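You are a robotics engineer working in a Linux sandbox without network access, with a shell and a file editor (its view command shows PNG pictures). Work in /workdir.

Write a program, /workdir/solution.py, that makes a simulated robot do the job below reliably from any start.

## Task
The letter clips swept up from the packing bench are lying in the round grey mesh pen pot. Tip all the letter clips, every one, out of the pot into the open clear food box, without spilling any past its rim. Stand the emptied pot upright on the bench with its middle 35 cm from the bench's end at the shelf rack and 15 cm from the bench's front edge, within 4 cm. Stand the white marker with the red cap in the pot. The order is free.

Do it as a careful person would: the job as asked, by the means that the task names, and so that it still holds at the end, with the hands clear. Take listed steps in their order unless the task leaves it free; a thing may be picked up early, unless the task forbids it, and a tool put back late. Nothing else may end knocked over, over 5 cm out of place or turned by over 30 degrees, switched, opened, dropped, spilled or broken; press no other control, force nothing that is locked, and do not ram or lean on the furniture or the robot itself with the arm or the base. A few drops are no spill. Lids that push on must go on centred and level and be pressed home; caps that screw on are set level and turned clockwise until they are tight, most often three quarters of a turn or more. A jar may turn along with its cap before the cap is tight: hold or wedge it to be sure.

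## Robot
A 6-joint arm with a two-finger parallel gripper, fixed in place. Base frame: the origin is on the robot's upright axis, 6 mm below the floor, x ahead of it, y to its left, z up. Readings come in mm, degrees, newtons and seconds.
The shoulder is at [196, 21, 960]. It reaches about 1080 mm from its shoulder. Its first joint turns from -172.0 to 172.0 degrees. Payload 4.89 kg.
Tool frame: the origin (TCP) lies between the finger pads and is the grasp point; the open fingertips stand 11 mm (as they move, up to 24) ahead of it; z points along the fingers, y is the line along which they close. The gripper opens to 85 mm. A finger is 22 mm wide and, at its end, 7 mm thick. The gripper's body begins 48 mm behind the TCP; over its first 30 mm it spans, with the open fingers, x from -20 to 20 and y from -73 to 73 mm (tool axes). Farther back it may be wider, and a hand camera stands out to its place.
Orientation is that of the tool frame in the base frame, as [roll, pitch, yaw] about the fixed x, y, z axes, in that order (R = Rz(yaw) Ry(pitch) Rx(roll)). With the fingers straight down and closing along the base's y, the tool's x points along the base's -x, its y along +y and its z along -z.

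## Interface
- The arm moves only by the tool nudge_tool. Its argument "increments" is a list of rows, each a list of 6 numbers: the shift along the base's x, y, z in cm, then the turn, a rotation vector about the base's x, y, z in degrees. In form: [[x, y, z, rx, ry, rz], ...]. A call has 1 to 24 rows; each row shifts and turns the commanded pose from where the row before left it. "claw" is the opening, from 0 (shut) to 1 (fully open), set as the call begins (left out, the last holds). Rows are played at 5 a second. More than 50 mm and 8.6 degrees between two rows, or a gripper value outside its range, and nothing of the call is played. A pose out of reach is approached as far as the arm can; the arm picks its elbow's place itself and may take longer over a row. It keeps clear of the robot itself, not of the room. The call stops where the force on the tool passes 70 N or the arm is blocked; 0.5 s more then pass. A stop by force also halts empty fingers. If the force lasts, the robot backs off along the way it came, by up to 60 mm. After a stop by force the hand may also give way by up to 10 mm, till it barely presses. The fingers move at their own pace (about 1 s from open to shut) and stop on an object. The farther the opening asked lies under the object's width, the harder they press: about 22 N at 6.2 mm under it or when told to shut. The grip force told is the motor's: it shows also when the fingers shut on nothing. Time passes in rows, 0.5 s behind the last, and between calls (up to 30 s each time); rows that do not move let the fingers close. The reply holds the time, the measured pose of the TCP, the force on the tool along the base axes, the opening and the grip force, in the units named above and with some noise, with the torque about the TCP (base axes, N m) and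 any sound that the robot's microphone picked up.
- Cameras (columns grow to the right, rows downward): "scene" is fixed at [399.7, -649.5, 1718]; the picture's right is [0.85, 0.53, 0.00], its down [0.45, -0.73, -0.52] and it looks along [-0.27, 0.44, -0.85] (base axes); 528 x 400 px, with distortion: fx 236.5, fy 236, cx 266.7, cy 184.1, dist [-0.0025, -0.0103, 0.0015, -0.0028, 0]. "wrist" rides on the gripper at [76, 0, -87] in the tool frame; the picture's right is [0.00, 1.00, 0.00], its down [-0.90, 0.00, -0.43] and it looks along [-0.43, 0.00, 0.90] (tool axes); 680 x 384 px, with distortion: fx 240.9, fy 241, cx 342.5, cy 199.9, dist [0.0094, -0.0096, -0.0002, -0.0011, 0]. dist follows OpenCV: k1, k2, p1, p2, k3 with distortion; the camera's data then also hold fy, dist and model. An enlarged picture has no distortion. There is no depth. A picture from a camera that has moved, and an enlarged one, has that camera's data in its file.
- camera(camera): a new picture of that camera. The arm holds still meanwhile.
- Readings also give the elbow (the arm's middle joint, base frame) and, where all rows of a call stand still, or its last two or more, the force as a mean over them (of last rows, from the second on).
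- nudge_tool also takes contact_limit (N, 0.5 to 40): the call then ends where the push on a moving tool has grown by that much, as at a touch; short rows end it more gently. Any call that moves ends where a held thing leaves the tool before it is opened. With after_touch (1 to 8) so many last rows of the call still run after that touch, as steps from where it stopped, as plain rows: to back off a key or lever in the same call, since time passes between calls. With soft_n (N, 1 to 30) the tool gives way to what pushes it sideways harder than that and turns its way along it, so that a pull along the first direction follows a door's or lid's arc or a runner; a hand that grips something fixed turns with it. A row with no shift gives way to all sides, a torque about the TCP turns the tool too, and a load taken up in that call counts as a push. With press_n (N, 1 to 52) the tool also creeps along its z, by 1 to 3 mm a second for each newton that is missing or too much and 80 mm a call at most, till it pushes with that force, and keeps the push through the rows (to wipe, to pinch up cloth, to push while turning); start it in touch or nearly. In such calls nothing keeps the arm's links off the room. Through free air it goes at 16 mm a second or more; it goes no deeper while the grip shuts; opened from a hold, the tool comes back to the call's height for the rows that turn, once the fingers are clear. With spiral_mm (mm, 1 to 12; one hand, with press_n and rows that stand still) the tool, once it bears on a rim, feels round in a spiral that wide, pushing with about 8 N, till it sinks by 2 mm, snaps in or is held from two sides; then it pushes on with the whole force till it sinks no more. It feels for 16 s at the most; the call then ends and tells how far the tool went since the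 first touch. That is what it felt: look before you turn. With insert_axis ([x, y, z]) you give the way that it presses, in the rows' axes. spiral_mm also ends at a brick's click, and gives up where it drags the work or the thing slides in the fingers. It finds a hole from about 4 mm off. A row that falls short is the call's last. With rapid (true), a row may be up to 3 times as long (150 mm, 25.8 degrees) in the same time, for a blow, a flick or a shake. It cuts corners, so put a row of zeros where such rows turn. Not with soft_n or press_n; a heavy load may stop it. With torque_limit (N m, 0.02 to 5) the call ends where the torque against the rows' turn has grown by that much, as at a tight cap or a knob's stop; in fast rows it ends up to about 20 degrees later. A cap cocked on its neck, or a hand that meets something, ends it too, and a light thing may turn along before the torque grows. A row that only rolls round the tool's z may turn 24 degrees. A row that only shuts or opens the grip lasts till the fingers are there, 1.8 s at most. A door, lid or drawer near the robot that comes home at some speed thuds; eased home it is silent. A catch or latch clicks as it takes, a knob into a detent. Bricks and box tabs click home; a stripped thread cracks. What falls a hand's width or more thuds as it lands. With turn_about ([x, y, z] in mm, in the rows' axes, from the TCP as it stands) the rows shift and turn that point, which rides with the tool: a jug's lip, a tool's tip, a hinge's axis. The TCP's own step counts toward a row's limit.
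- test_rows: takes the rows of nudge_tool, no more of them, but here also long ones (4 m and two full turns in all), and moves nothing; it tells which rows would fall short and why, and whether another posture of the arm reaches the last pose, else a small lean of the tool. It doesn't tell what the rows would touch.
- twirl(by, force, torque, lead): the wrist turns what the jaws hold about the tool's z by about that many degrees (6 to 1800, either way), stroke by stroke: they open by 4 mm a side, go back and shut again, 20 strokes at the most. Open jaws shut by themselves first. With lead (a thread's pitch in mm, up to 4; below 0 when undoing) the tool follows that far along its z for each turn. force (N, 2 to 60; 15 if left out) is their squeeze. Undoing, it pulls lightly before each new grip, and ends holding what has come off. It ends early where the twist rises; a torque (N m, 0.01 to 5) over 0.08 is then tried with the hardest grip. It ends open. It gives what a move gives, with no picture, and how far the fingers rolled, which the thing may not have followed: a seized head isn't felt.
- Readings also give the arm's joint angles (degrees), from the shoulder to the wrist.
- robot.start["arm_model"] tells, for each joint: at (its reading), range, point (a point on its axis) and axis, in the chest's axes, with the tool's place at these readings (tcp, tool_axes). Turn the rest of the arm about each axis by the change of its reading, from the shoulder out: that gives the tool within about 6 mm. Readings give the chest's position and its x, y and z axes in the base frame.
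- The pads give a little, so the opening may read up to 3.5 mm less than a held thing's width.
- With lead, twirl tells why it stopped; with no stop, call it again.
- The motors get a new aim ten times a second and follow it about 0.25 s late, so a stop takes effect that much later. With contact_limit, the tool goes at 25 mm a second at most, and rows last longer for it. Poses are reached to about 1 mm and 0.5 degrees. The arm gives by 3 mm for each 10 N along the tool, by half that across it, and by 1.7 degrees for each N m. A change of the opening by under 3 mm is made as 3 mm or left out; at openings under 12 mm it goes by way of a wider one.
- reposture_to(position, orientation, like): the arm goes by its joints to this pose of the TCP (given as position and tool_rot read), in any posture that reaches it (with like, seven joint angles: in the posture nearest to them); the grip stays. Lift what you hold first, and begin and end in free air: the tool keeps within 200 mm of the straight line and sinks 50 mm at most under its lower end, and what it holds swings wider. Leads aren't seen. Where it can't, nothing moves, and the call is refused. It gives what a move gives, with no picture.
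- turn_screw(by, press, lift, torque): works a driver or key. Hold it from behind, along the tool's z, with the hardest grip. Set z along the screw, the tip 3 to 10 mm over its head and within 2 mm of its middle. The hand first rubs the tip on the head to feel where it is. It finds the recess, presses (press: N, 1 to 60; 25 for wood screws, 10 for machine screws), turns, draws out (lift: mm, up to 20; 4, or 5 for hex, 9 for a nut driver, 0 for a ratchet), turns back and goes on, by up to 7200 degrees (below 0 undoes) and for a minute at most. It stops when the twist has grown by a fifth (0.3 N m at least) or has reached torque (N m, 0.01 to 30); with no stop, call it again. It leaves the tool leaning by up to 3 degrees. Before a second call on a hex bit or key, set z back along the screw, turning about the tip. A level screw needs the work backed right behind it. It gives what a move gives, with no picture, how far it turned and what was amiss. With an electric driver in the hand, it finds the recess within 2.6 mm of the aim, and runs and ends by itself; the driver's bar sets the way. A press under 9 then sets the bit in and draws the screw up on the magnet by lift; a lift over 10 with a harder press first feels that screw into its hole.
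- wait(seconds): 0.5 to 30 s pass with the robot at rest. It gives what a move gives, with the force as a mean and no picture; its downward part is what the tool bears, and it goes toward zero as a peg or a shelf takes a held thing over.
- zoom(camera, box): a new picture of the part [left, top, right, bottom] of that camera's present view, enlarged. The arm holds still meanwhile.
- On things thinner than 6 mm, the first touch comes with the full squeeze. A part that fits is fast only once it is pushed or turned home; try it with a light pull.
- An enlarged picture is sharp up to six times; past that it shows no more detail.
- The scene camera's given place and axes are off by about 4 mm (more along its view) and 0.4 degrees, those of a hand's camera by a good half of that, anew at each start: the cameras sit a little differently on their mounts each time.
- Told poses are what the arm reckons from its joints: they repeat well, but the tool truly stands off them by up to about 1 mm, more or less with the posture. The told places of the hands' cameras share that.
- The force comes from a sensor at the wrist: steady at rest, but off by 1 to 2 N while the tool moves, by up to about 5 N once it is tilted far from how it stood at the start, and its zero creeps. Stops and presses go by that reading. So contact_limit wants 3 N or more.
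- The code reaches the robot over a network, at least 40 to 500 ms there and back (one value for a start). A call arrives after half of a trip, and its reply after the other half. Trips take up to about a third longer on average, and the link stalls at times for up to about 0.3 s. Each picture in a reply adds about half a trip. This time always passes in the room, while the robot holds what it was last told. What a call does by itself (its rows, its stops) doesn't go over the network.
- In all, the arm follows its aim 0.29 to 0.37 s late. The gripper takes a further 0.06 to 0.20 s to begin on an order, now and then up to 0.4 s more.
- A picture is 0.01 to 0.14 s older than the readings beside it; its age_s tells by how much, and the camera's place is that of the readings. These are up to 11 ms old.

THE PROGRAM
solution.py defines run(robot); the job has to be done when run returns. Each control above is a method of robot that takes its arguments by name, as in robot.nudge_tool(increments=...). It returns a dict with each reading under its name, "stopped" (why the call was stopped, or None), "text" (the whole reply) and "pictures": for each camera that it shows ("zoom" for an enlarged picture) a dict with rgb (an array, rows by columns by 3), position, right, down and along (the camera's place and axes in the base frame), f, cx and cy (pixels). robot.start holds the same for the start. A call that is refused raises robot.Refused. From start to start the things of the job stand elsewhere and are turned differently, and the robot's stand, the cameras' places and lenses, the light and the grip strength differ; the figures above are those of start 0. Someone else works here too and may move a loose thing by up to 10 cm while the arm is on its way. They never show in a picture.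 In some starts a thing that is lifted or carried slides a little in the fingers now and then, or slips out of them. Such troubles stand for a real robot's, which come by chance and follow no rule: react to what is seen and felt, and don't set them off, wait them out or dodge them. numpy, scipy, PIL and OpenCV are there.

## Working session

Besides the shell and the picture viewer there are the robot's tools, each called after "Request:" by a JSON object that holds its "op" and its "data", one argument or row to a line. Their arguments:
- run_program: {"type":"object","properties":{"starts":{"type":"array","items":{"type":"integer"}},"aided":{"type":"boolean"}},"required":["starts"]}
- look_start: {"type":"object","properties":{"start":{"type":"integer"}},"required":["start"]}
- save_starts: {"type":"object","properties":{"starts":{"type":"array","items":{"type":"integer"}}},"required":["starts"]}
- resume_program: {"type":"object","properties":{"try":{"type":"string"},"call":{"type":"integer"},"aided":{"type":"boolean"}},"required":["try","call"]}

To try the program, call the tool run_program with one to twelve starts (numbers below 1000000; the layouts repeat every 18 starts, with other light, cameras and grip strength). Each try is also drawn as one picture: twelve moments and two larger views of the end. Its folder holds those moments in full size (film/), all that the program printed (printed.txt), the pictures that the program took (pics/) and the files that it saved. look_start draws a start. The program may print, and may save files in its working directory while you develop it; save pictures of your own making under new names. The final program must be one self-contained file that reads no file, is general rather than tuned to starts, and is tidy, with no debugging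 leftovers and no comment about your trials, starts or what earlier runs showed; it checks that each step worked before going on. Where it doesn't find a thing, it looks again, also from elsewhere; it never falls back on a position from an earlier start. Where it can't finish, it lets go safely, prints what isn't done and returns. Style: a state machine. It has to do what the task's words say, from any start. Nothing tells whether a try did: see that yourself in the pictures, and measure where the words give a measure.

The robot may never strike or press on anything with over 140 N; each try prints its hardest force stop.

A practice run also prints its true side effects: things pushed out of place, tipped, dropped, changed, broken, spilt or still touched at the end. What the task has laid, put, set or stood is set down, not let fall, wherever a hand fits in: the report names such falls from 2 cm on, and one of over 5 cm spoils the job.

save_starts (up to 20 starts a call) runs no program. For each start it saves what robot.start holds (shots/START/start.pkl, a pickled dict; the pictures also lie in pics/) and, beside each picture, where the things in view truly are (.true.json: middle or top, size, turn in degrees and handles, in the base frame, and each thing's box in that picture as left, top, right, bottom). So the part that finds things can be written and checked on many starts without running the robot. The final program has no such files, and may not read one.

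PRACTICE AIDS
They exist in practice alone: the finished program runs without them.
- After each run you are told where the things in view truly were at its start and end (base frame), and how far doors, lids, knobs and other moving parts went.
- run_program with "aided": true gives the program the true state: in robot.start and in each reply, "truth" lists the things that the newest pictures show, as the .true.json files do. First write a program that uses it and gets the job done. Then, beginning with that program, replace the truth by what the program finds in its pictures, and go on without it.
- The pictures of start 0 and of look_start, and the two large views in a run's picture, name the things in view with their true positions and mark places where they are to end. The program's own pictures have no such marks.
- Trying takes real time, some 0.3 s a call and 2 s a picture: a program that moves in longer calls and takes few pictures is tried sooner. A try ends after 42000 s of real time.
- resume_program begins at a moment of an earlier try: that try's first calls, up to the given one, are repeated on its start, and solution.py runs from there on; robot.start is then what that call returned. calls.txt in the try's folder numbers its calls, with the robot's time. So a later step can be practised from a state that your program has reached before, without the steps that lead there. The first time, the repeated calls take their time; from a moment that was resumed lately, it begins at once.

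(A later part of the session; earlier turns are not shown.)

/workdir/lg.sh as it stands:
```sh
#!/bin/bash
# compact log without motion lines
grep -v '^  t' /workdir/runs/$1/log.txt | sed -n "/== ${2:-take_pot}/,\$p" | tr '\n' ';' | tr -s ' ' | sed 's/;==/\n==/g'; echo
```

Request:
{"op": "resume_program", "data": {
  "try": "018_start28",
  "call": 32
}}

```text
start 28: the program ran to its end; ended at 464 s after 155 calls; force stops 0; side effects: none; picture: runs/024_start28/film.png
truly, at the start (base frame, mm): pen pot middle [539.0, -391.0, 956.0], turned -145.0 degrees; food box middle [584.0, -209.0, 937.0], turned -39.0 degrees; letter clip middle [541.0, -392.0, 929.0], turned -145.0 degrees; letter clip middle [541.0, -392.0, 942.0], turned -145.0 degrees; packing bench top [917.0, -338.0, 907.0], turned -92.0 degrees; marker pen middle [896.0, -57.0, 916.0], turned -2.0 degrees
truly, at the end (base frame, mm): pen pot middle [671.0, 117.0, 956.0], turned -120.0 degrees; food box middle [583.0, -208.0, 937.0], turned -40.0 degrees; letter clip middle [554.0, -184.0, 925.0], turned 58.0 degrees; letter clip middle [573.0, -211.0, 916.0], turned -55.0 degrees; letter clip middle [755.0, -508.0, 912.0], turned 1.0 degrees; packing bench top [917.0, -338.0, 907.0], turned -92.0 degrees; marker pen middle [668.0, 118.0, 970.0], turned 66.0 degrees; marker cap middle [669.0, 119.0, 1022.0], turned 66.0 degrees; cleaning cloth middle [916.0, 262.0, 919.0], its own corners [[840.0, 332.0, 910.0], [836.0, 318.0, 915.0], [829.0, 320.0, 921.0], [849.0, 332.0, 927.0]], 28% lying open; top drawer middle [768.0, 107.0, 777.0], slid to 0.0 (shut 0.0, open 475.0); clip tail middle [552.0, -183.0, 919.0], turned to -0.0 degrees (shut 0.0, open 22.0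); clip tail middle [570.0, -213.0, 922.0], turned to -0.0 degrees (shut 0.0, open 22.0)
truly, parts that move: clip tail turns from 0 (shut) to 22 (open) degrees: -0 at the start, -0 to -0 on the way, -0 at the end; top drawer slides from 0 (shut) to 475 (open) mm: 0 at the start, 0 to 0 on the way, 0 at the end; second drawer slides from 0 (shut) to 475 (open) mm: 0 at the start, 0 to 0 on the way, 0 at the end; kitchen scale tare button slides from 0 (shut) to 2 (open) mm: -0 at the start, -0 to -0 on the way, -0 at the end; clip tail turns from 0 (shut) to 22 (open) degrees: -0 at the start, -0 to -0 on the way, -0 at the end; clip tail turns from 0 (shut) to 22 (open) degrees: -0 at the start, -0 to -0 on the way, -0 at the end; clip tail turns from 0 (shut) to 22 (open) degrees: -0 at the start, -0 to -0 on the way, -0 at the end; clip tail turns from 0 (shut) to 22 (open) degrees: -0 at the start, -0 to -0 on the way, -0 at the end
Setback in take_pot: the pot is not where it was
Setback in take_pot: the pot is not where it was
Setback in return_clip: the clip slipped out of the fingers
Setback in pour: the pot slipped out of the fingers
The job is done.
goal [671.9 116.5 905.8]
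```

```bash
cd /workdir && ./lg.sh 024_start28 | sed 's/ 90[56]\.[0-9]*//g; s/match //g; s/pic [0-9]*;//g; s/follow \([0-9.]*\)[^;]*;/f\1/g' | cut -c1-260
```

```text
== take_pot;  standing_pot 0.22 [ 570.6 -479.6] az0; lying_pot 0.30 [ 581.2 -473.] az125
== recover
== take_pot;  standing_pot 0.22 [ 987.9 -421.9] az0; lying_pot 0.29 [ 570.7 -455.4] az120;  standing_pot 0.20 [ 892.8 -531.5] az0; lying_pot 0.25 [ 568.9 -450.] az126;  standing_pot 0.23 [ 891.5 -553.3] az0; lying_pot 0.50 [ 574.8 -461.2] az302;  standing_pot 
== recover
== take_pot;  standing_pot 0.24 [ 993.2 -428.8] az0; lying_pot 0.29 [ 565.9 -451.2] az124;  standing_pot 0.20 [ 891.8 -529.5] az0; lying_pot 0.25 [ 573.8 -441.8] az112;  standing_pot 0.25 [ 890.1 -552.5] az0; lying_pot 0.47 [ 574.4 -461.4] az302;  standing_pot
== pour;  f0.25 box 0.42 [ 583.2 -209.1] az141;  f0.25 box 0.45 [ 584.2 -209.3] az141; confirm box . -> [ 1. -1. 0.];  solid_area 0;  follow 0.30 [-5. 0.1 84.9] 66.5
== place_pot; free_spot 62.00 28.00 -> [671.9 116.5];  f0.28  standing_pot 0.69 [669.9 115.1] az0
== seek_clips;  clip 0.70 [ 623.6 -542.4] az41
== take_clip;  clip 0.70 [ 624.6 -542.8] az40;  clip 0.66 [ 625.2 -541.8] az38; confirm clip . -> [0.5 1. 0. ];  follow -0.44 [ 0. 0. 21.] 0.0
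== return_clip
== recover
== seek_clips;  clip 0.44 [ 752.6 -508.4] az2
== seek_clips;  clip 0.04 [ 535.2 -410.1] az71
== take_pot;  standing_pot 0.73 [668.5 113.5] az0;  standing_pot 0.69 [669.9 114.9] az0; confirm pot . -> [1.5 1.5 0. ];  follow 0.28 [ 0.2 0.3 78.4] 60.5
== pour
== recover
== take_pot;  standing_pot 0.15 [ 849.7 -200.5] az0; lying_pot 0.25 [623.1 138.1] az72;  standing_pot 0.23 [ 889.5 -552.5] az0; lying_pot 0.52 [623.6 127.1] az67;  standing_pot 0.13 [576.2 17.3] az0; lying_pot 0.57 [625. 130.5] az69;  lying_pot 0.45 [624.4 130
== pour;  f0.30 box 0.53 [ 582.8 -208.7] az140;  f0.29 box 0.42 [ 582.8 -208.3] az140; confirm box . -> [0. 0. 0.];  solid_area 0;  follow 0.31 [-4.6 -0.1 83.9] 53.0
== place_pot; free_spot 62.00 28.00 -> [671.9 116.5];  f0.29  standing_pot 0.68 [671.9 117.9] az0
== seek_clips;  clip 0.06 [554. -19.5] az5
== seek_clips;  clip 0.05 [ 534.2 -402.7] az53
== take_marker;  marker 0.71 [893.4 -64.1] az89;  marker 0.71 [894.8 -63.7] az89; confirm marker . -> [1.5 0.5 0. ];  follow 0.62 [ 16.9 -1.3 120.5] -51.5
== stand_marker;  f0.54 standing_pot 0.51 [671.9 115.3] az0;  f0.50 standing_pot 0.34 [672.5 115.7] az0; confirm pot . -> [0.5 0.5 0. ]
== inspect;  standing_pot 0.43 [671.3 115.7] az0; marker 0.12 [722.7 140.7] az42; solid_area 264;
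```

```bash
cd /workdir && wc -l src/*.py && cat src/a_vision.py
```

```text
  414 src/a_vision.py
  166 src/b_hand.py
  422 src/c_job.py
   25 src/dev_lay.py
   26 src/dev_lift.py
   17 src/dev_move.py
   48 src/dev_tail.py
 1118 total
"""Tip the letter clips into the food box, stand the pot at its place, stand the marker in it.

Lengths are in mm and angles in degrees, in the robot's base frame. The file has three
parts: seeing (outline models fitted to wrist pictures), moving (the Hand), and the
state machine that does the job (the Job).
"""
from collections import Counter, namedtuple
from contextlib import suppress
from itertools import product

import cv2
import numpy as np
from scipy.spatial.transform import Rotation

POT_RADIUS, POT_HEIGHT, POT_FLOOR, POT_BAND = 40.0, 98.0, 4.0, 10.0
BOX_LENGTH, BOX_WIDTH, BOX_HEIGHT, BOX_CORNER, BOX_FLANGE = 162.0, 90.0, 61.0, 25.0, 6.0
MARKER_LENGTH, MARKER_RADIUS, CAP_LENGTH = 134.0, 9.0, 44.0
CLIP_DEPTH, CLIP_WIDTH, CLIP_HEIGHT = 33.0, 44.0, 12.0
GOAL_FROM_FRONT, GOAL_FROM_END, GOAL_TOLERANCE = 150.0, 350.0, 40.0
WORK_DEPTH, WORK_LENGTH = 560, 1250  # the part of the bench that is searched
USUAL_BENCH_HEIGHT = 908.0  # only where looking and feeling for the top begin

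UP = np.array([0.0, 0.0, 1.0])

# A thing: the middle of its foot, and its axis tilted from upright toward the azimuth.
Place = namedtuple("Place", "foot azimuth tilt")
# The tool: its camera side faces the azimuth, and its fingers lean from straight down that way.
Pose = namedtuple("Pose", "tcp azimuth lean")


# ---------------------------------------------------------------- geometry

def heading(azimuth):
    return np.array([np.cos(np.radians(azimuth)), np.sin(np.radians(azimuth)), 0.0])


def bearing(vector):
    return np.degrees(np.arctan2(vector[1], vector[0]))


def unwrap(angle, near, period=360.0):
    """The equivalent of an angle that lies closest to another."""
    return near + (angle - near + period / 2) % period - period / 2


def apart(a, b):
    """Distance of two points as seen from above."""
    return float(np.hypot(*(a - b)[:2]))


def axes(azimuth, tilt):
    return Rotation.from_euler("ZY", [azimuth, tilt], degrees=True).as_matrix()


def tool_axes(azimuth, lean):
    return axes(azimuth, -lean) * [1, -1, -1]


def to_base(place, points):
    return place.foot + np.asarray(points, float) @ axes(place.azimuth, place.tilt).T


def placed(anchor, point, azimuth, tilt):
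    """The place of a thing that has its own anchor point at the given point."""
    return Place(point - axes(azimuth, tilt) @ anchor, azimuth, tilt)


def shifted(pose, shift):
    return pose._replace(tcp=pose.tcp + shift)


def raised(pose, height):
    return shifted(pose, height * UP)


def backed(pose, distance):
    return shifted(pose, -distance * tool_axes(pose.azimuth, pose.lean)[:, 2])


def circle(radius, height, count=32):
    angle = np.linspace(0, 2 * np.pi, count, endpoint=False)
    return np.c_[radius * np.cos(angle), radius * np.sin(angle), np.full(count, height)]


def cylinder(radius, height):
    return np.r_[circle(radius, 0), circle(radius, height)]


def span(reach, step):
    count = int(reach / step)
    return step * np.arange(-count, count + 1)


def box_rim():
    """Evenly spread points on the middle line of the box's flange."""
    x, y = BOX_LENGTH / 2 - BOX_CORNER, BOX_WIDTH / 2 - BOX_CORNER
    r = BOX_CORNER - BOX_FLANGE / 2
    quarter = np.array([(x + r, y * t) for t in (0.3, 0.9)]
                       + [(x, y) + r * heading(a)[:2] for a in (28, 62)]
                       + [(x * t, y + r) for t in (0.92, 0.66, 0.4, 0.13)])
    half = np.r_[quarter, quarter[::-1] * [-1, 1]]
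    return np.c_[np.r_[half, -half], np.full(2 * len(half), BOX_HEIGHT - 1)]


# ---------------------------------------------------------------- seeing

class View:
    """A wrist picture as maps of log colour ratios, which shadows and colour casts hardly change.

    The wood is yellower than the pot, the box, the marker's barrel and the floor.
    Parts hidden by the hand or its load read NaN.
    """

    def __init__(self, picture, tcp, tool, mount):
        lens = np.array([[picture["f"], 0, picture["cx"]],
                         [0, picture.get("fy", picture["f"]), picture["cy"]], [0, 0, 1]])
        rgb = cv2.undistort(np.ascontiguousarray(picture["rgb"]), lens,
                            np.asarray(picture.get("dist", np.zeros(5)), float))
        red, green, blue = cv2.split(np.log(cv2.GaussianBlur(np.float32(rgb), (0, 0), 0.8) + 8))
        self.yellow = 0.6 * red + 0.4 * green - blue
        self.red = red - green
        self.light = (red + green + blue) / 3
        self.woody = self.yellow + 0.4 * self.light
        self.focal = picture["f"]
        self.tcp, self.tool = tcp, tool
        self.eye = picture["position"] + tool @ mount
        self.matrix = lens @ np.array([picture["right"], picture["down"], picture["along"]])

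    def project(self, origins, offsets):
        """Pixels (as complex numbers) and pixels per mm, for each origin and each offset."""
        a = np.float32((np.atleast_2d(origins) - self.eye) @ self.matrix.T)
        b = np.float32(np.atleast_2d(offsets) @ self.matrix.T)
        nearness = 1 / np.maximum(a[:, 2:] + b[:, 2], 5)
        pixels = (a[:, :1] + 1j * a[:, 1:2]) + (b[:, 0] + 1j * b[:, 1])
        return pixels * nearness, self.focal * nearness

    def silhouette(self, points):
        pixels = self.project(np.zeros(3), points)[0][0]
        hull = cv2.convexHull(np.int32(np.round(np.c_[pixels.real, pixels.imag])))
        return cv2.fillConvexPoly(np.zeros(self.light.shape, np.uint8), hull, 1) > 0

    def hide(self, points):
        self.blank(self.silhouette(points))

    def blank(self, mask):
        for layer in (self.yellow, self.red, self.light, self.woody):
            layer[mask] = np.nan

    def keep_to(self, bench):
        """Blank what lies beyond the bench's edges, and count yellowness from that of its wood."""
        rows, columns = np.indices(self.light.shape)
        rays = np.dstack([columns, rows, np.ones_like(rows)]) @ np.linalg.inv(self.matrix).T
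        hits = self.eye + rays * (self.eye[2] - bench.foot[2]) / np.maximum(-rays[..., 2:], 1e-3)
        depth, past_end, _ = np.moveaxis((hits - bench.foot) @ axes(bench.azimuth, 0), -1, 0)
        self.blank((depth < 4) | (past_end > -4))
        self.yellow -= np.nanmedian(self.yellow[(depth < WORK_DEPTH) & (past_end > -WORK_LENGTH)])

    def at(self, layer, origins, offsets):
        return sample(layer, self.project(origins, offsets)[0])

    def across(self, origins, loop, reach, least=2.5):
        """Pixels just inside, on and just outside a closed curve; reach in mm, least in pixels."""
        pixels, scale = self.project(origins, loop)
        normal = 1j * (np.roll(pixels, 1, axis=1) - np.roll(pixels, -1, axis=1))
        outward = np.sign((normal * np.conj(pixels - pixels.mean(axis=1, keepdims=True))).real)
        normal *= outward * np.maximum(reach * scale, least) / (np.abs(normal) + 1e-6)
        return pixels - normal, pixels, pixels + normal


def sample(layer, pixels):
    return cv2.remap(layer, np.float32(pixels.real), np.float32(pixels.imag), cv2.INTER_LINEAR,
                     borderMode=cv2.BORDER_CONSTANT, borderValue=np.nan)


def support(contrast, unit):
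    """Mean evidence (-1 to 1) of each row, counting less where part of it is out of view."""
    seen = np.isfinite(contrast)
    evidence = np.where(seen, contrast / (np.abs(contrast) + unit), 0)
    return evidence.sum(axis=1) / np.sqrt(np.maximum(seen.sum(axis=1), 1) * contrast.shape[1])


def ring_and_disc(view, layer, feet, turn):
    """The pot's thin rim and its solid floor, as hollows in one layer of the view."""
    rim = circle(POT_RADIUS - 0.7, POT_HEIGHT - 2.5) @ turn.T
    inner, on, outer = (sample(layer, p) for p in view.across(feet, rim, 4))
    ring = support(np.minimum(inner, outer) - on, 0.04) + support(outer - on, 0.04)
    floor = circle(POT_RADIUS + 0.5, POT_FLOOR - 1) @ turn.T
    inner, _, outer = (sample(layer, p) for p in view.across(feet, floor, 3, 2))
    return (ring + support(outer - inner, 0.04)) / 3


def standing_pot_score(view, feet, turn):
    return ring_and_disc(view, view.yellow, feet, turn)


def lying_pot_score(view, feet, turn):
    """Ends that are grey or, where they mirror the wood, dark; grey mesh with bare wood beside it."""
    side = np.cross(turn[:, 2], feet - view.eye)
    side /= np.linalg.norm(side, axis=1, keepdims=True)
    line = np.outer(np.linspace(POT_BAND / 2, POT_HEIGHT - POT_BAND / 2, 8), turn[:, 2])
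    signs = [0.12 - np.abs(view.at(view.yellow, feet, line) + 0.18)]
    for outward in (side, -side):
        inner, outer = (view.at(view.yellow, feet + (POT_RADIUS + off) * outward, line) for off in (-5, 5))
        signs.append(np.minimum(outer - inner, 0.12 - np.abs(outer)))
    mesh = np.min([support(sign, 0.04) for sign in signs], axis=0)
    return 0.65 * ring_and_disc(view, view.woody, feet, turn) + 0.35 * mesh


def box_score(view, feet, turn):
    """A faint grey line all round the rim, with bare wood outside and slightly greyed wood inside."""
    rim = box_rim() @ turn.T
    pixels = view.across(feet, rim, 5)
    inner, on, outer = (sample(view.yellow, p) for p in pixels)
    shade = sample(view.light, pixels[0]) - sample(view.light, pixels[2])
    clear = np.exp(-(shade / 0.3) ** 2 - ((outer - on) / 0.3) ** 2)
    line = support(clear * (np.minimum(inner, outer) - on), 0.01) + support(clear * (outer - on), 0.02)
    inside = view.at(view.yellow, feet, rim * [0.7, 0.7, 1])
    outside = view.at(view.yellow, feet, rim * [1.25, 1.25, 0.5])
    tints = support(0.045 - np.abs(inside + 0.075), 0.015) + support(0.06 - np.abs(outside - 0.02), 0.015)
    return (3 * line + tints) / 8


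def marker_score(view, feet, turn):
    """A red cap on an evenly white barrel with a red band at its tail."""
    axis, side = turn[:, 2], turn[:, 1] * MARKER_RADIUS
    skin = turn[:, 0] * 0.83 * MARKER_RADIUS
    joint = MARKER_LENGTH - CAP_LENGTH

    def on(layer, heights):
        line = np.outer(heights, axis) + skin
        return view.at(layer, feet, np.r_[line - 0.55 * side, line + 0.55 * side])

    def stands_out(layer, heights):
        line = np.outer(heights, axis)
        return on(layer, heights) - view.at(layer, feet, np.r_[line - 1.5 * side, line + 1.5 * side])

    cap, barrel = np.linspace(joint + 4, joint + 36, 4), np.linspace(joint - 8, 22, 4)
    white = on(view.red, barrel)
    band = support(on(view.red, [9]) - on(view.red, [22]), 0.15)
    colours = np.minimum(support(on(view.red, cap) - white, 0.4), band)
    ends = (on(view.red, [12, joint + 2, MARKER_LENGTH - 4])
            - on(view.red, [16, joint - 2, MARKER_LENGTH + 2]))
    shape = (support(stands_out(view.red, cap), 0.4) + support(ends, 0.4)
             + support(-stands_out(view.yellow, barrel), 0.06)) / 3
    return (colours + shape - np.ptp(np.nan_to_num(white), axis=1)) / 2


def clip_score(view, feet, turn):
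    """A dark grey rectangle on bare wood."""
    frame = np.array([(x, y, 1) for x, y in product(span(1, 0.5), repeat=2) if 1 in (abs(x), abs(y))])
    top = np.array([CLIP_DEPTH / 2, CLIP_WIDTH / 2, CLIP_HEIGHT - 2])
    core, inner, outer = (frame * (top + [off, off, 0]) @ turn.T for off in (-10, -2.5, 4))
    wood = view.at(view.woody, feet, outer)
    signs = [(wood - view.at(view.woody, feet, inner)) / 4, (wood - view.at(view.woody, feet, core)) / 4,
             0.12 - np.abs(view.at(view.yellow, feet, outer)), -0.03 - view.at(view.yellow, feet, core)]
    return support(np.min(signs, axis=0), 0.04)


def held_pot_score(view, feet, turn):
    """From close by: the rim's outline, and the wood showing through the mesh between two bands."""
    total = 0
    for radius, height, sign in ((POT_RADIUS, POT_HEIGHT - 1, 1), (POT_RADIUS - 1, POT_BAND, 1),
                                 (POT_RADIUS - 1, POT_HEIGHT - POT_BAND, -1)):
        inner, _, outer = view.across(feet, circle(radius, height, 96) @ turn.T, 0, 1.5)
        for layer, unit in ((view.yellow, 0.08), (view.light, 0.3)):
            step = sign * (sample(layer, outer) - sample(layer, inner))
            total = total + support(step.reshape(len(step), -1, 4).mean(axis=2), unit) / 6
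    return total


def best_place(view, score, points, azimuths, tilts, anchor=(0, 0, 0)):
    """Best match among all places that put the thing's anchor point at one of the points."""
    best = (-np.inf, None)
    for azimuth, tilt in product(azimuths, tilts):
        turn = axes(azimuth, tilt)
        for feet in np.array_split(points - turn @ anchor, len(points) // 4000 + 1):
            scores = score(view, feet, turn)
            if scores.max() > best[0]:
                best = (float(scores.max()), Place(feet[scores.argmax()], azimuth, tilt))
    return best


def around(point, reach, step):
    return point + np.array(list(product(span(reach, step), span(reach, step), [0])))


# How a thing shows while it rests on the bench. Its middle lies so far along its own axis and
# rests so high above the bench; its outline is a rectangle's half sides and a border round that.
Model = namedtuple("Model", "score enough azimuths tilt middle rest outline")
STANDING_POT = Model(standing_pot_score, 0.36, [0], 0, 0, 0, (0, 0, POT_RADIUS))
LYING_POT = Model(lying_pot_score, 0.36, range(0, 360, 8), 90, POT_HEIGHT / 2, POT_RADIUS,
                  (POT_HEIGHT / 2, POT_RADIUS, 0))
BOX = Model(box_score, 0.36, range(0, 180, 5), 0, 0, 0,
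            (BOX_LENGTH / 2 - BOX_CORNER, BOX_WIDTH / 2 - BOX_CORNER, BOX_CORNER))
LYING_MARKER = Model(marker_score, 0.43, range(0, 360, 8), -90, MARKER_LENGTH / 2,
                     MARKER_RADIUS, (MARKER_LENGTH / 2, MARKER_RADIUS, 0))
LYING_CLIP = Model(clip_score, 0.44, range(0, 180, 10), 0, 0, 0, (CLIP_DEPTH / 2, CLIP_WIDTH / 2, 0))
MODELS = {"pot": (STANDING_POT, LYING_POT), "box": (BOX,), "marker": (LYING_MARKER,), "clip": (LYING_CLIP,)}


class Sighting(namedtuple("Sighting", "score place model")):
    """A thing on the bench as one picture shows it."""

    @property
    def spot(self):
        """The point of the bench under its middle."""
        return to_base(self.place, self.model.middle * UP) - self.model.rest * UP

    def gap(self, points):
        """How far points lie outside its outline, as seen from above."""
        *half_sides, border = self.model.outline
        local = np.abs((points - self.spot) @ axes(self.place.azimuth, 0))[..., :2]
        return np.linalg.norm(np.maximum(local - half_sides, 0), axis=-1) - border


def match(view, model, spots):
    """The best match of a model at or near the given spots of the bench."""
    points = spots + model.rest * UP
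    anchor = model.middle * UP
    score, place = best_place(view, model.score, points, model.azimuths, [model.tilt], anchor)
    for step in (2.0, 1.0, 0.4):
        turns = span(3 * step, step) if len(model.azimuths) > 1 else np.zeros(1)
        score, place = best_place(view, model.score, around(to_base(place, anchor), 3 * step, step),
                                  place.azimuth + turns, [model.tilt], anchor)
    return Sighting(score, place, model)


def match_held(view, score, place, pinch, play):
    """Score and place of a held thing that may have swung about its pinch point and slid.

    The play tells how far it can have slid along each of its own axes.
    """
    grid = np.array(list(product(span(1, 1 / 4), span(1, 1 / 2), span(1, 1 / 14)))) * play
    for scale, turn in ((1, 2.0), (0.3, 0.5)):
        points = to_base(place, pinch + scale * grid)
        value, place = best_place(view, score, points, [place.azimuth],
                                  place.tilt + span(10 * turn, turn), pinch)
    return value, place


def match_edge(views, origin, azimuths, distances, stretch):
    """Score, inward azimuth and distance from the origin of the best straight border of the wood."""
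    best = (-np.inf, None, None)
    for azimuth in azimuths:
        inward = heading(azimuth)
        lines = origin + np.outer(distances, inward)
        points = np.outer(stretch, heading(azimuth + 90))
        steps = [view.at(view.yellow, lines, points + depth * inward)
                 - view.at(view.yellow, lines, points - depth * inward)
                 for view in views for depth in (5, 15)]
        scores = support(np.hstack(steps), 0.06)
        if scores.max() > best[0]:
            best = (float(scores.max()), azimuth, distances[scores.argmax()])
    return best


def match_bench(views, height):
    """The bench's front corner at the rack, with x toward its back and y away from it; or None."""
    front_score, azimuth, distance = match_edge(views, height * UP, span(25, 0.25),
                                                np.arange(250, 750, 2.0), np.arange(-700, 300, 20))
    on_front = height * UP + distance * heading(azimuth)
    end_score, _, distance = match_edge(views, on_front, [azimuth - 90],
                                        np.arange(-900, -100, 1.0), np.arange(10, 400, 10))
    if min(front_score, end_score) < 0.25:
        return None
    return Place(on_front + distance * heading(azimuth - 90), azimuth, 0)


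def mount_error(views, opening):
    """Where the camera truly sits against its told place (tool axes), from the open finger pads."""
    outline = np.array([(-9.5, z) for z in range(-12, 9, 3)] + [(x, 11) for x in np.arange(-6.5, 6, 2)]
                       + [(12.5, z) for z in range(3, -13, -3)])

    def score(shifts):
        total = 0
        for view, side in product(views, (-1, 1)):
            pad = np.insert(outline, 1, side * opening / 2, axis=1) @ view.tool.T
            inner, _, outer = view.across(view.tcp - shifts @ view.tool.T, pad, 0, 1.2)
            step = sample(view.light, outer) - sample(view.light, inner)
            total = total + support(step[:, 1:-1], 0.5)
        return total

    shift = np.zeros(3)
    for reach, step in ((10, 0.8), (1, 0.2)):
        shifts = shift + np.array(list(product(span(reach, step), repeat=3)))
        shift = shifts[score(shifts).argmax()]
    return shift


def solid_area(mask, width):
    """Pixels of a mask that lie in patches at least so many pixels wide."""
    return int(cv2.morphologyEx(np.uint8(mask), cv2.MORPH_OPEN, np.ones((width, width))).sum())


def shows_clips_in_pot(view, pot):
    """Whether a broad patch inside the upturned pot is much darker than its rim or its floor."""
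    rim = np.nanmedian(view.at(view.light, np.zeros(3), to_base(pot, circle(POT_RADIUS - 2, POT_HEIGHT - 2))))
    floor = np.nanmedian(view.light[view.silhouette(to_base(pot, circle(POT_RADIUS - 10, POT_FLOOR)))])
    between_pads = view.silhouette(to_base(pot, cylinder(POT_RADIUS - 5, POT_HEIGHT) * [1, 0.75, 1]))
    return solid_area(between_pads & (view.light < max(rim - 1.1, floor - 0.5)), 15) > 0


def shows_cap_over_pot(view, pot):
    mouth = view.silhouette(to_base(pot, cylinder(POT_RADIUS + 12, 40) + POT_HEIGHT * UP))
    return solid_area(mouth & (view.red > np.nanmedian(view.red[mouth]) + 0.5), 3) > 40


def hand_parts(opening):
    """Corners of blocks that enclose the fingers, knuckles and palm, in the tool frame."""
    half, tip = opening / 2, 13 if opening > 75 else 25
    yield list(product((-22, 22), (-60, 60), (-70, -44)))
    for s in (-1, 1):
        yield list(product((-12, 12), (s * (half - 1), s * (half + 14)), (-35, tip)))
        yield list(product((-20, 20), (s * (half - 1), s * (half + 32)), (-60, tip - 46)))
```

```bash
cd /workdir && cat src/b_hand.py
```

```text
# ---------------------------------------------------------------- moving

CAMERA = np.array([76.0, 0.0, -87.0])  # in the tool frame
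SHUT_FINGERTIP = 24.0
FULL_OPENING = 85.0
WRIST_BEHIND_TCP, WRIST_RADIUS = 270.0, 50.0

# How a thing is held: the height on its axis that is pinched, the point of the tool that does
# it, the claw settings, how it shows in the hand, and the height of the TCP for carrying it.
Hold = namedtuple("Hold", "name radius length pinch pad wide tight score enough play level")
POT_HOLD = Hold("pot", POT_RADIUS, POT_HEIGHT, pinch=79, pad=(0, 0, 0), wide=1.0, tight=0.86,
                score=held_pot_score, enough=0.2, play=(6, 2, 21), level=170)
MARKER_HOLD = Hold("marker", MARKER_RADIUS, MARKER_LENGTH, pinch=110, pad=(-4, 0, 17), wide=0.5,
                   tight=0.0, score=marker_score, enough=0.35, play=(1, 2, 21), level=245)
CLIP_HOLD = Hold("clip", CLIP_WIDTH / 2, CLIP_HEIGHT, pinch=6, pad=(0, 0, 15), wide=0.66, tight=0.25,
                 score=clip_score, enough=0.4, play=(3, 1, 3), level=160)
EMPTY_LEVEL = 200


class Setback(Exception):
    """A step went wrong in a way that another attempt may mend."""


class Load:
    """A thing between the fingers, which is upright when the tool has a certain lean."""

    def __init__(self, hold, upright_lean):
        self.hold, self.upright_lean = hold, upright_lean
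        self.tcp = hold.pinch * UP - tool_axes(0, upright_lean) @ hold.pad  # in the thing's axes

    def pose(self, place):
        return Pose(to_base(place, self.tcp), place.azimuth, self.upright_lean - place.tilt)

    def place(self, pose):
        return placed(self.tcp, pose.tcp, pose.azimuth, self.upright_lean - pose.lean)

    def hull(self, pose, margin=0):
        body = cylinder(self.hold.radius + margin, self.hold.length + 2 * margin)
        return to_base(self.place(pose), body - margin * UP)

    def follow(self, view, pose):
        """Take account of any sliding in the fingers, then blank the thing out of the view."""
        hold = self.hold
        score, place = match_held(view, hold.score, self.place(pose), hold.pinch * UP, hold.play)
        if score >= hold.enough:
            self.tcp = (pose.tcp - place.foot) @ axes(place.azimuth, place.tilt)
            self.upright_lean = pose.lean + place.tilt
        view.hide(self.hull(pose, 4))


def within_reach(pose):
    """A pose drawn in toward the robot's axis where the arm would not get that far out."""
    outward = heading(bearing(pose.tcp))
    farthest = max(pose.tcp @ outward, backed(pose, WRIST_BEHIND_TCP).tcp @ outward)
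    reach = 920 - 0.57 * (pose.tcp[2] - USUAL_BENCH_HEIGHT)
    return shifted(pose, min(0, reach - farthest) * outward)


def overlooking(spot, height, azimuth):
    """A pose with the TCP at a height over the bench and the camera right above a spot of it."""
    return within_reach(Pose(spot + height * UP - 60 * heading(azimuth), azimuth, 10))


def wrist_azimuth(azimuth, point):
    """The nearest azimuth that the last joint can give the tool above a point."""
    middle = bearing(point) + 168
    return float(np.clip(unwrap(azimuth, middle), middle - 172, middle + 172))


class Hand:
    """The arm, its gripper and its camera. A move that goes wrong raises a Setback."""

    def __init__(self, robot):
        self.robot = robot
        self.mount = np.zeros(3)
        self.load = None
        self.taken_at = None
        self.note(robot.start)

    def note(self, reply):
        self.opening = reply["grip_width"]
        self.tool = Rotation.from_euler("xyz", reply["tool_rot"], degrees=True).as_matrix()
        joints = reply["joint angles"]
        azimuth = unwrap(bearing(self.tool[:, 1]) + 90, joints[0] + 180 - joints[-1])
        lean = np.degrees(np.arctan2(self.tool[:, 2] @ heading(azimuth), -self.tool[2, 2]))
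        self.pose = Pose(np.array(reply["position"], float), azimuth, lean)

    def shoot(self):
        return self.robot.camera(camera="wrist")["pictures"]["wrist"], self.pose.tcp, self.tool

    def view(self, shot):
        view = View(*shot, self.mount)
        for part in hand_parts(self.opening):
            view.hide(view.tcp + part @ view.tool.T)
        return view

    def rows(self, way, step, turn):
        rows, tool = [], self.tool
        here = np.hstack(self.pose)
        for there in map(np.hstack, way):
            change = there - here
            count = max(np.linalg.norm(change[:3]) / step, np.linalg.norm(change[3:]) / turn, 1)
            for point in np.linspace(here, there, int(np.ceil(count)) + 1)[1:]:
                turned = tool_axes(*point[3:])
                twist = Rotation.from_matrix(turned @ tool.T).as_rotvec(degrees=True)
                rows.append(np.r_[(point - here)[:3] / 10, twist].tolist())
                here, tool = point, turned
        return rows

    def reaches(self, way):
        return "would fall short" not in self.robot.test_rows(increments=self.rows(way, 1000, 40))["text"]

    def play(self, rows, **options):
        """Play rows; tells whether a touch ended them."""
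        for first in range(0, len(rows), 24):
            reply = self.robot.nudge_tool(increments=rows[first:first + 24], **options)
            self.note(reply)
            stopped = reply["stopped"] or ""
            if self.load and ("left the tool" in stopped or not self.spans(self.load.hold)):
                name, self.load = self.load.hold.name, None
                raise Setback(f"the {name} slipped out of the fingers")
            if "contact_limit" in options and "force" in stopped:
                return True
            if stopped or "out of reach" in reply["text"]:
                raise Setback(stopped or "a pose was out of reach")
        return False

    def move(self, *way, step=35, turn=7, **options):
        self.play(self.rows(way, step, turn), **options)

    def touches(self, *way, step=3):
        """Move gently; tells whether the tool met something on the way."""
        return self.play(self.rows(way, step, 3), contact_limit=4.5)

    def aloft(self, pose, bench_height):
        """A pose raised till the fingers and their load pass over the things on the bench."""
        level = bench_height + (self.load.hold.level if self.load else EMPTY_LEVEL)
        return within_reach(raised(pose, max(0, level - pose.tcp[2])))

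    def route(self, goal, bench_height):
        """A way up, across and down to a pose; wide swings are made with hanging fingers."""
        way = [self.aloft(pose, bench_height) for pose in (self.pose, goal)]
        if abs(goal.azimuth - self.pose.azimuth) > 40:
            way[1:1] = [pose._replace(lean=min(pose.lean, 5)) for pose in way]
        return way + [goal]

    def set_claw(self, claw):
        self.play([[0.0] * 6] * 5, claw=claw)

    def spans(self, hold):
        return FULL_OPENING * hold.tight + 2.5 < self.opening < 2 * hold.radius + 10

    def grip(self, load):
        self.set_claw(load.hold.tight)
        if not self.spans(load.hold):
            raise Setback(f"the fingers missed the {load.hold.name}")
        self.load, self.taken_at = load, self.pose

    def release(self):
        """Open just far enough, and draw the fingers straight back."""
        claw = self.load.hold.wide if self.load else min(1.0, self.opening / FULL_OPENING + 0.35)
        self.load = None
        self.set_claw(claw)
        self.move(backed(self.pose, 60), step=15)
```

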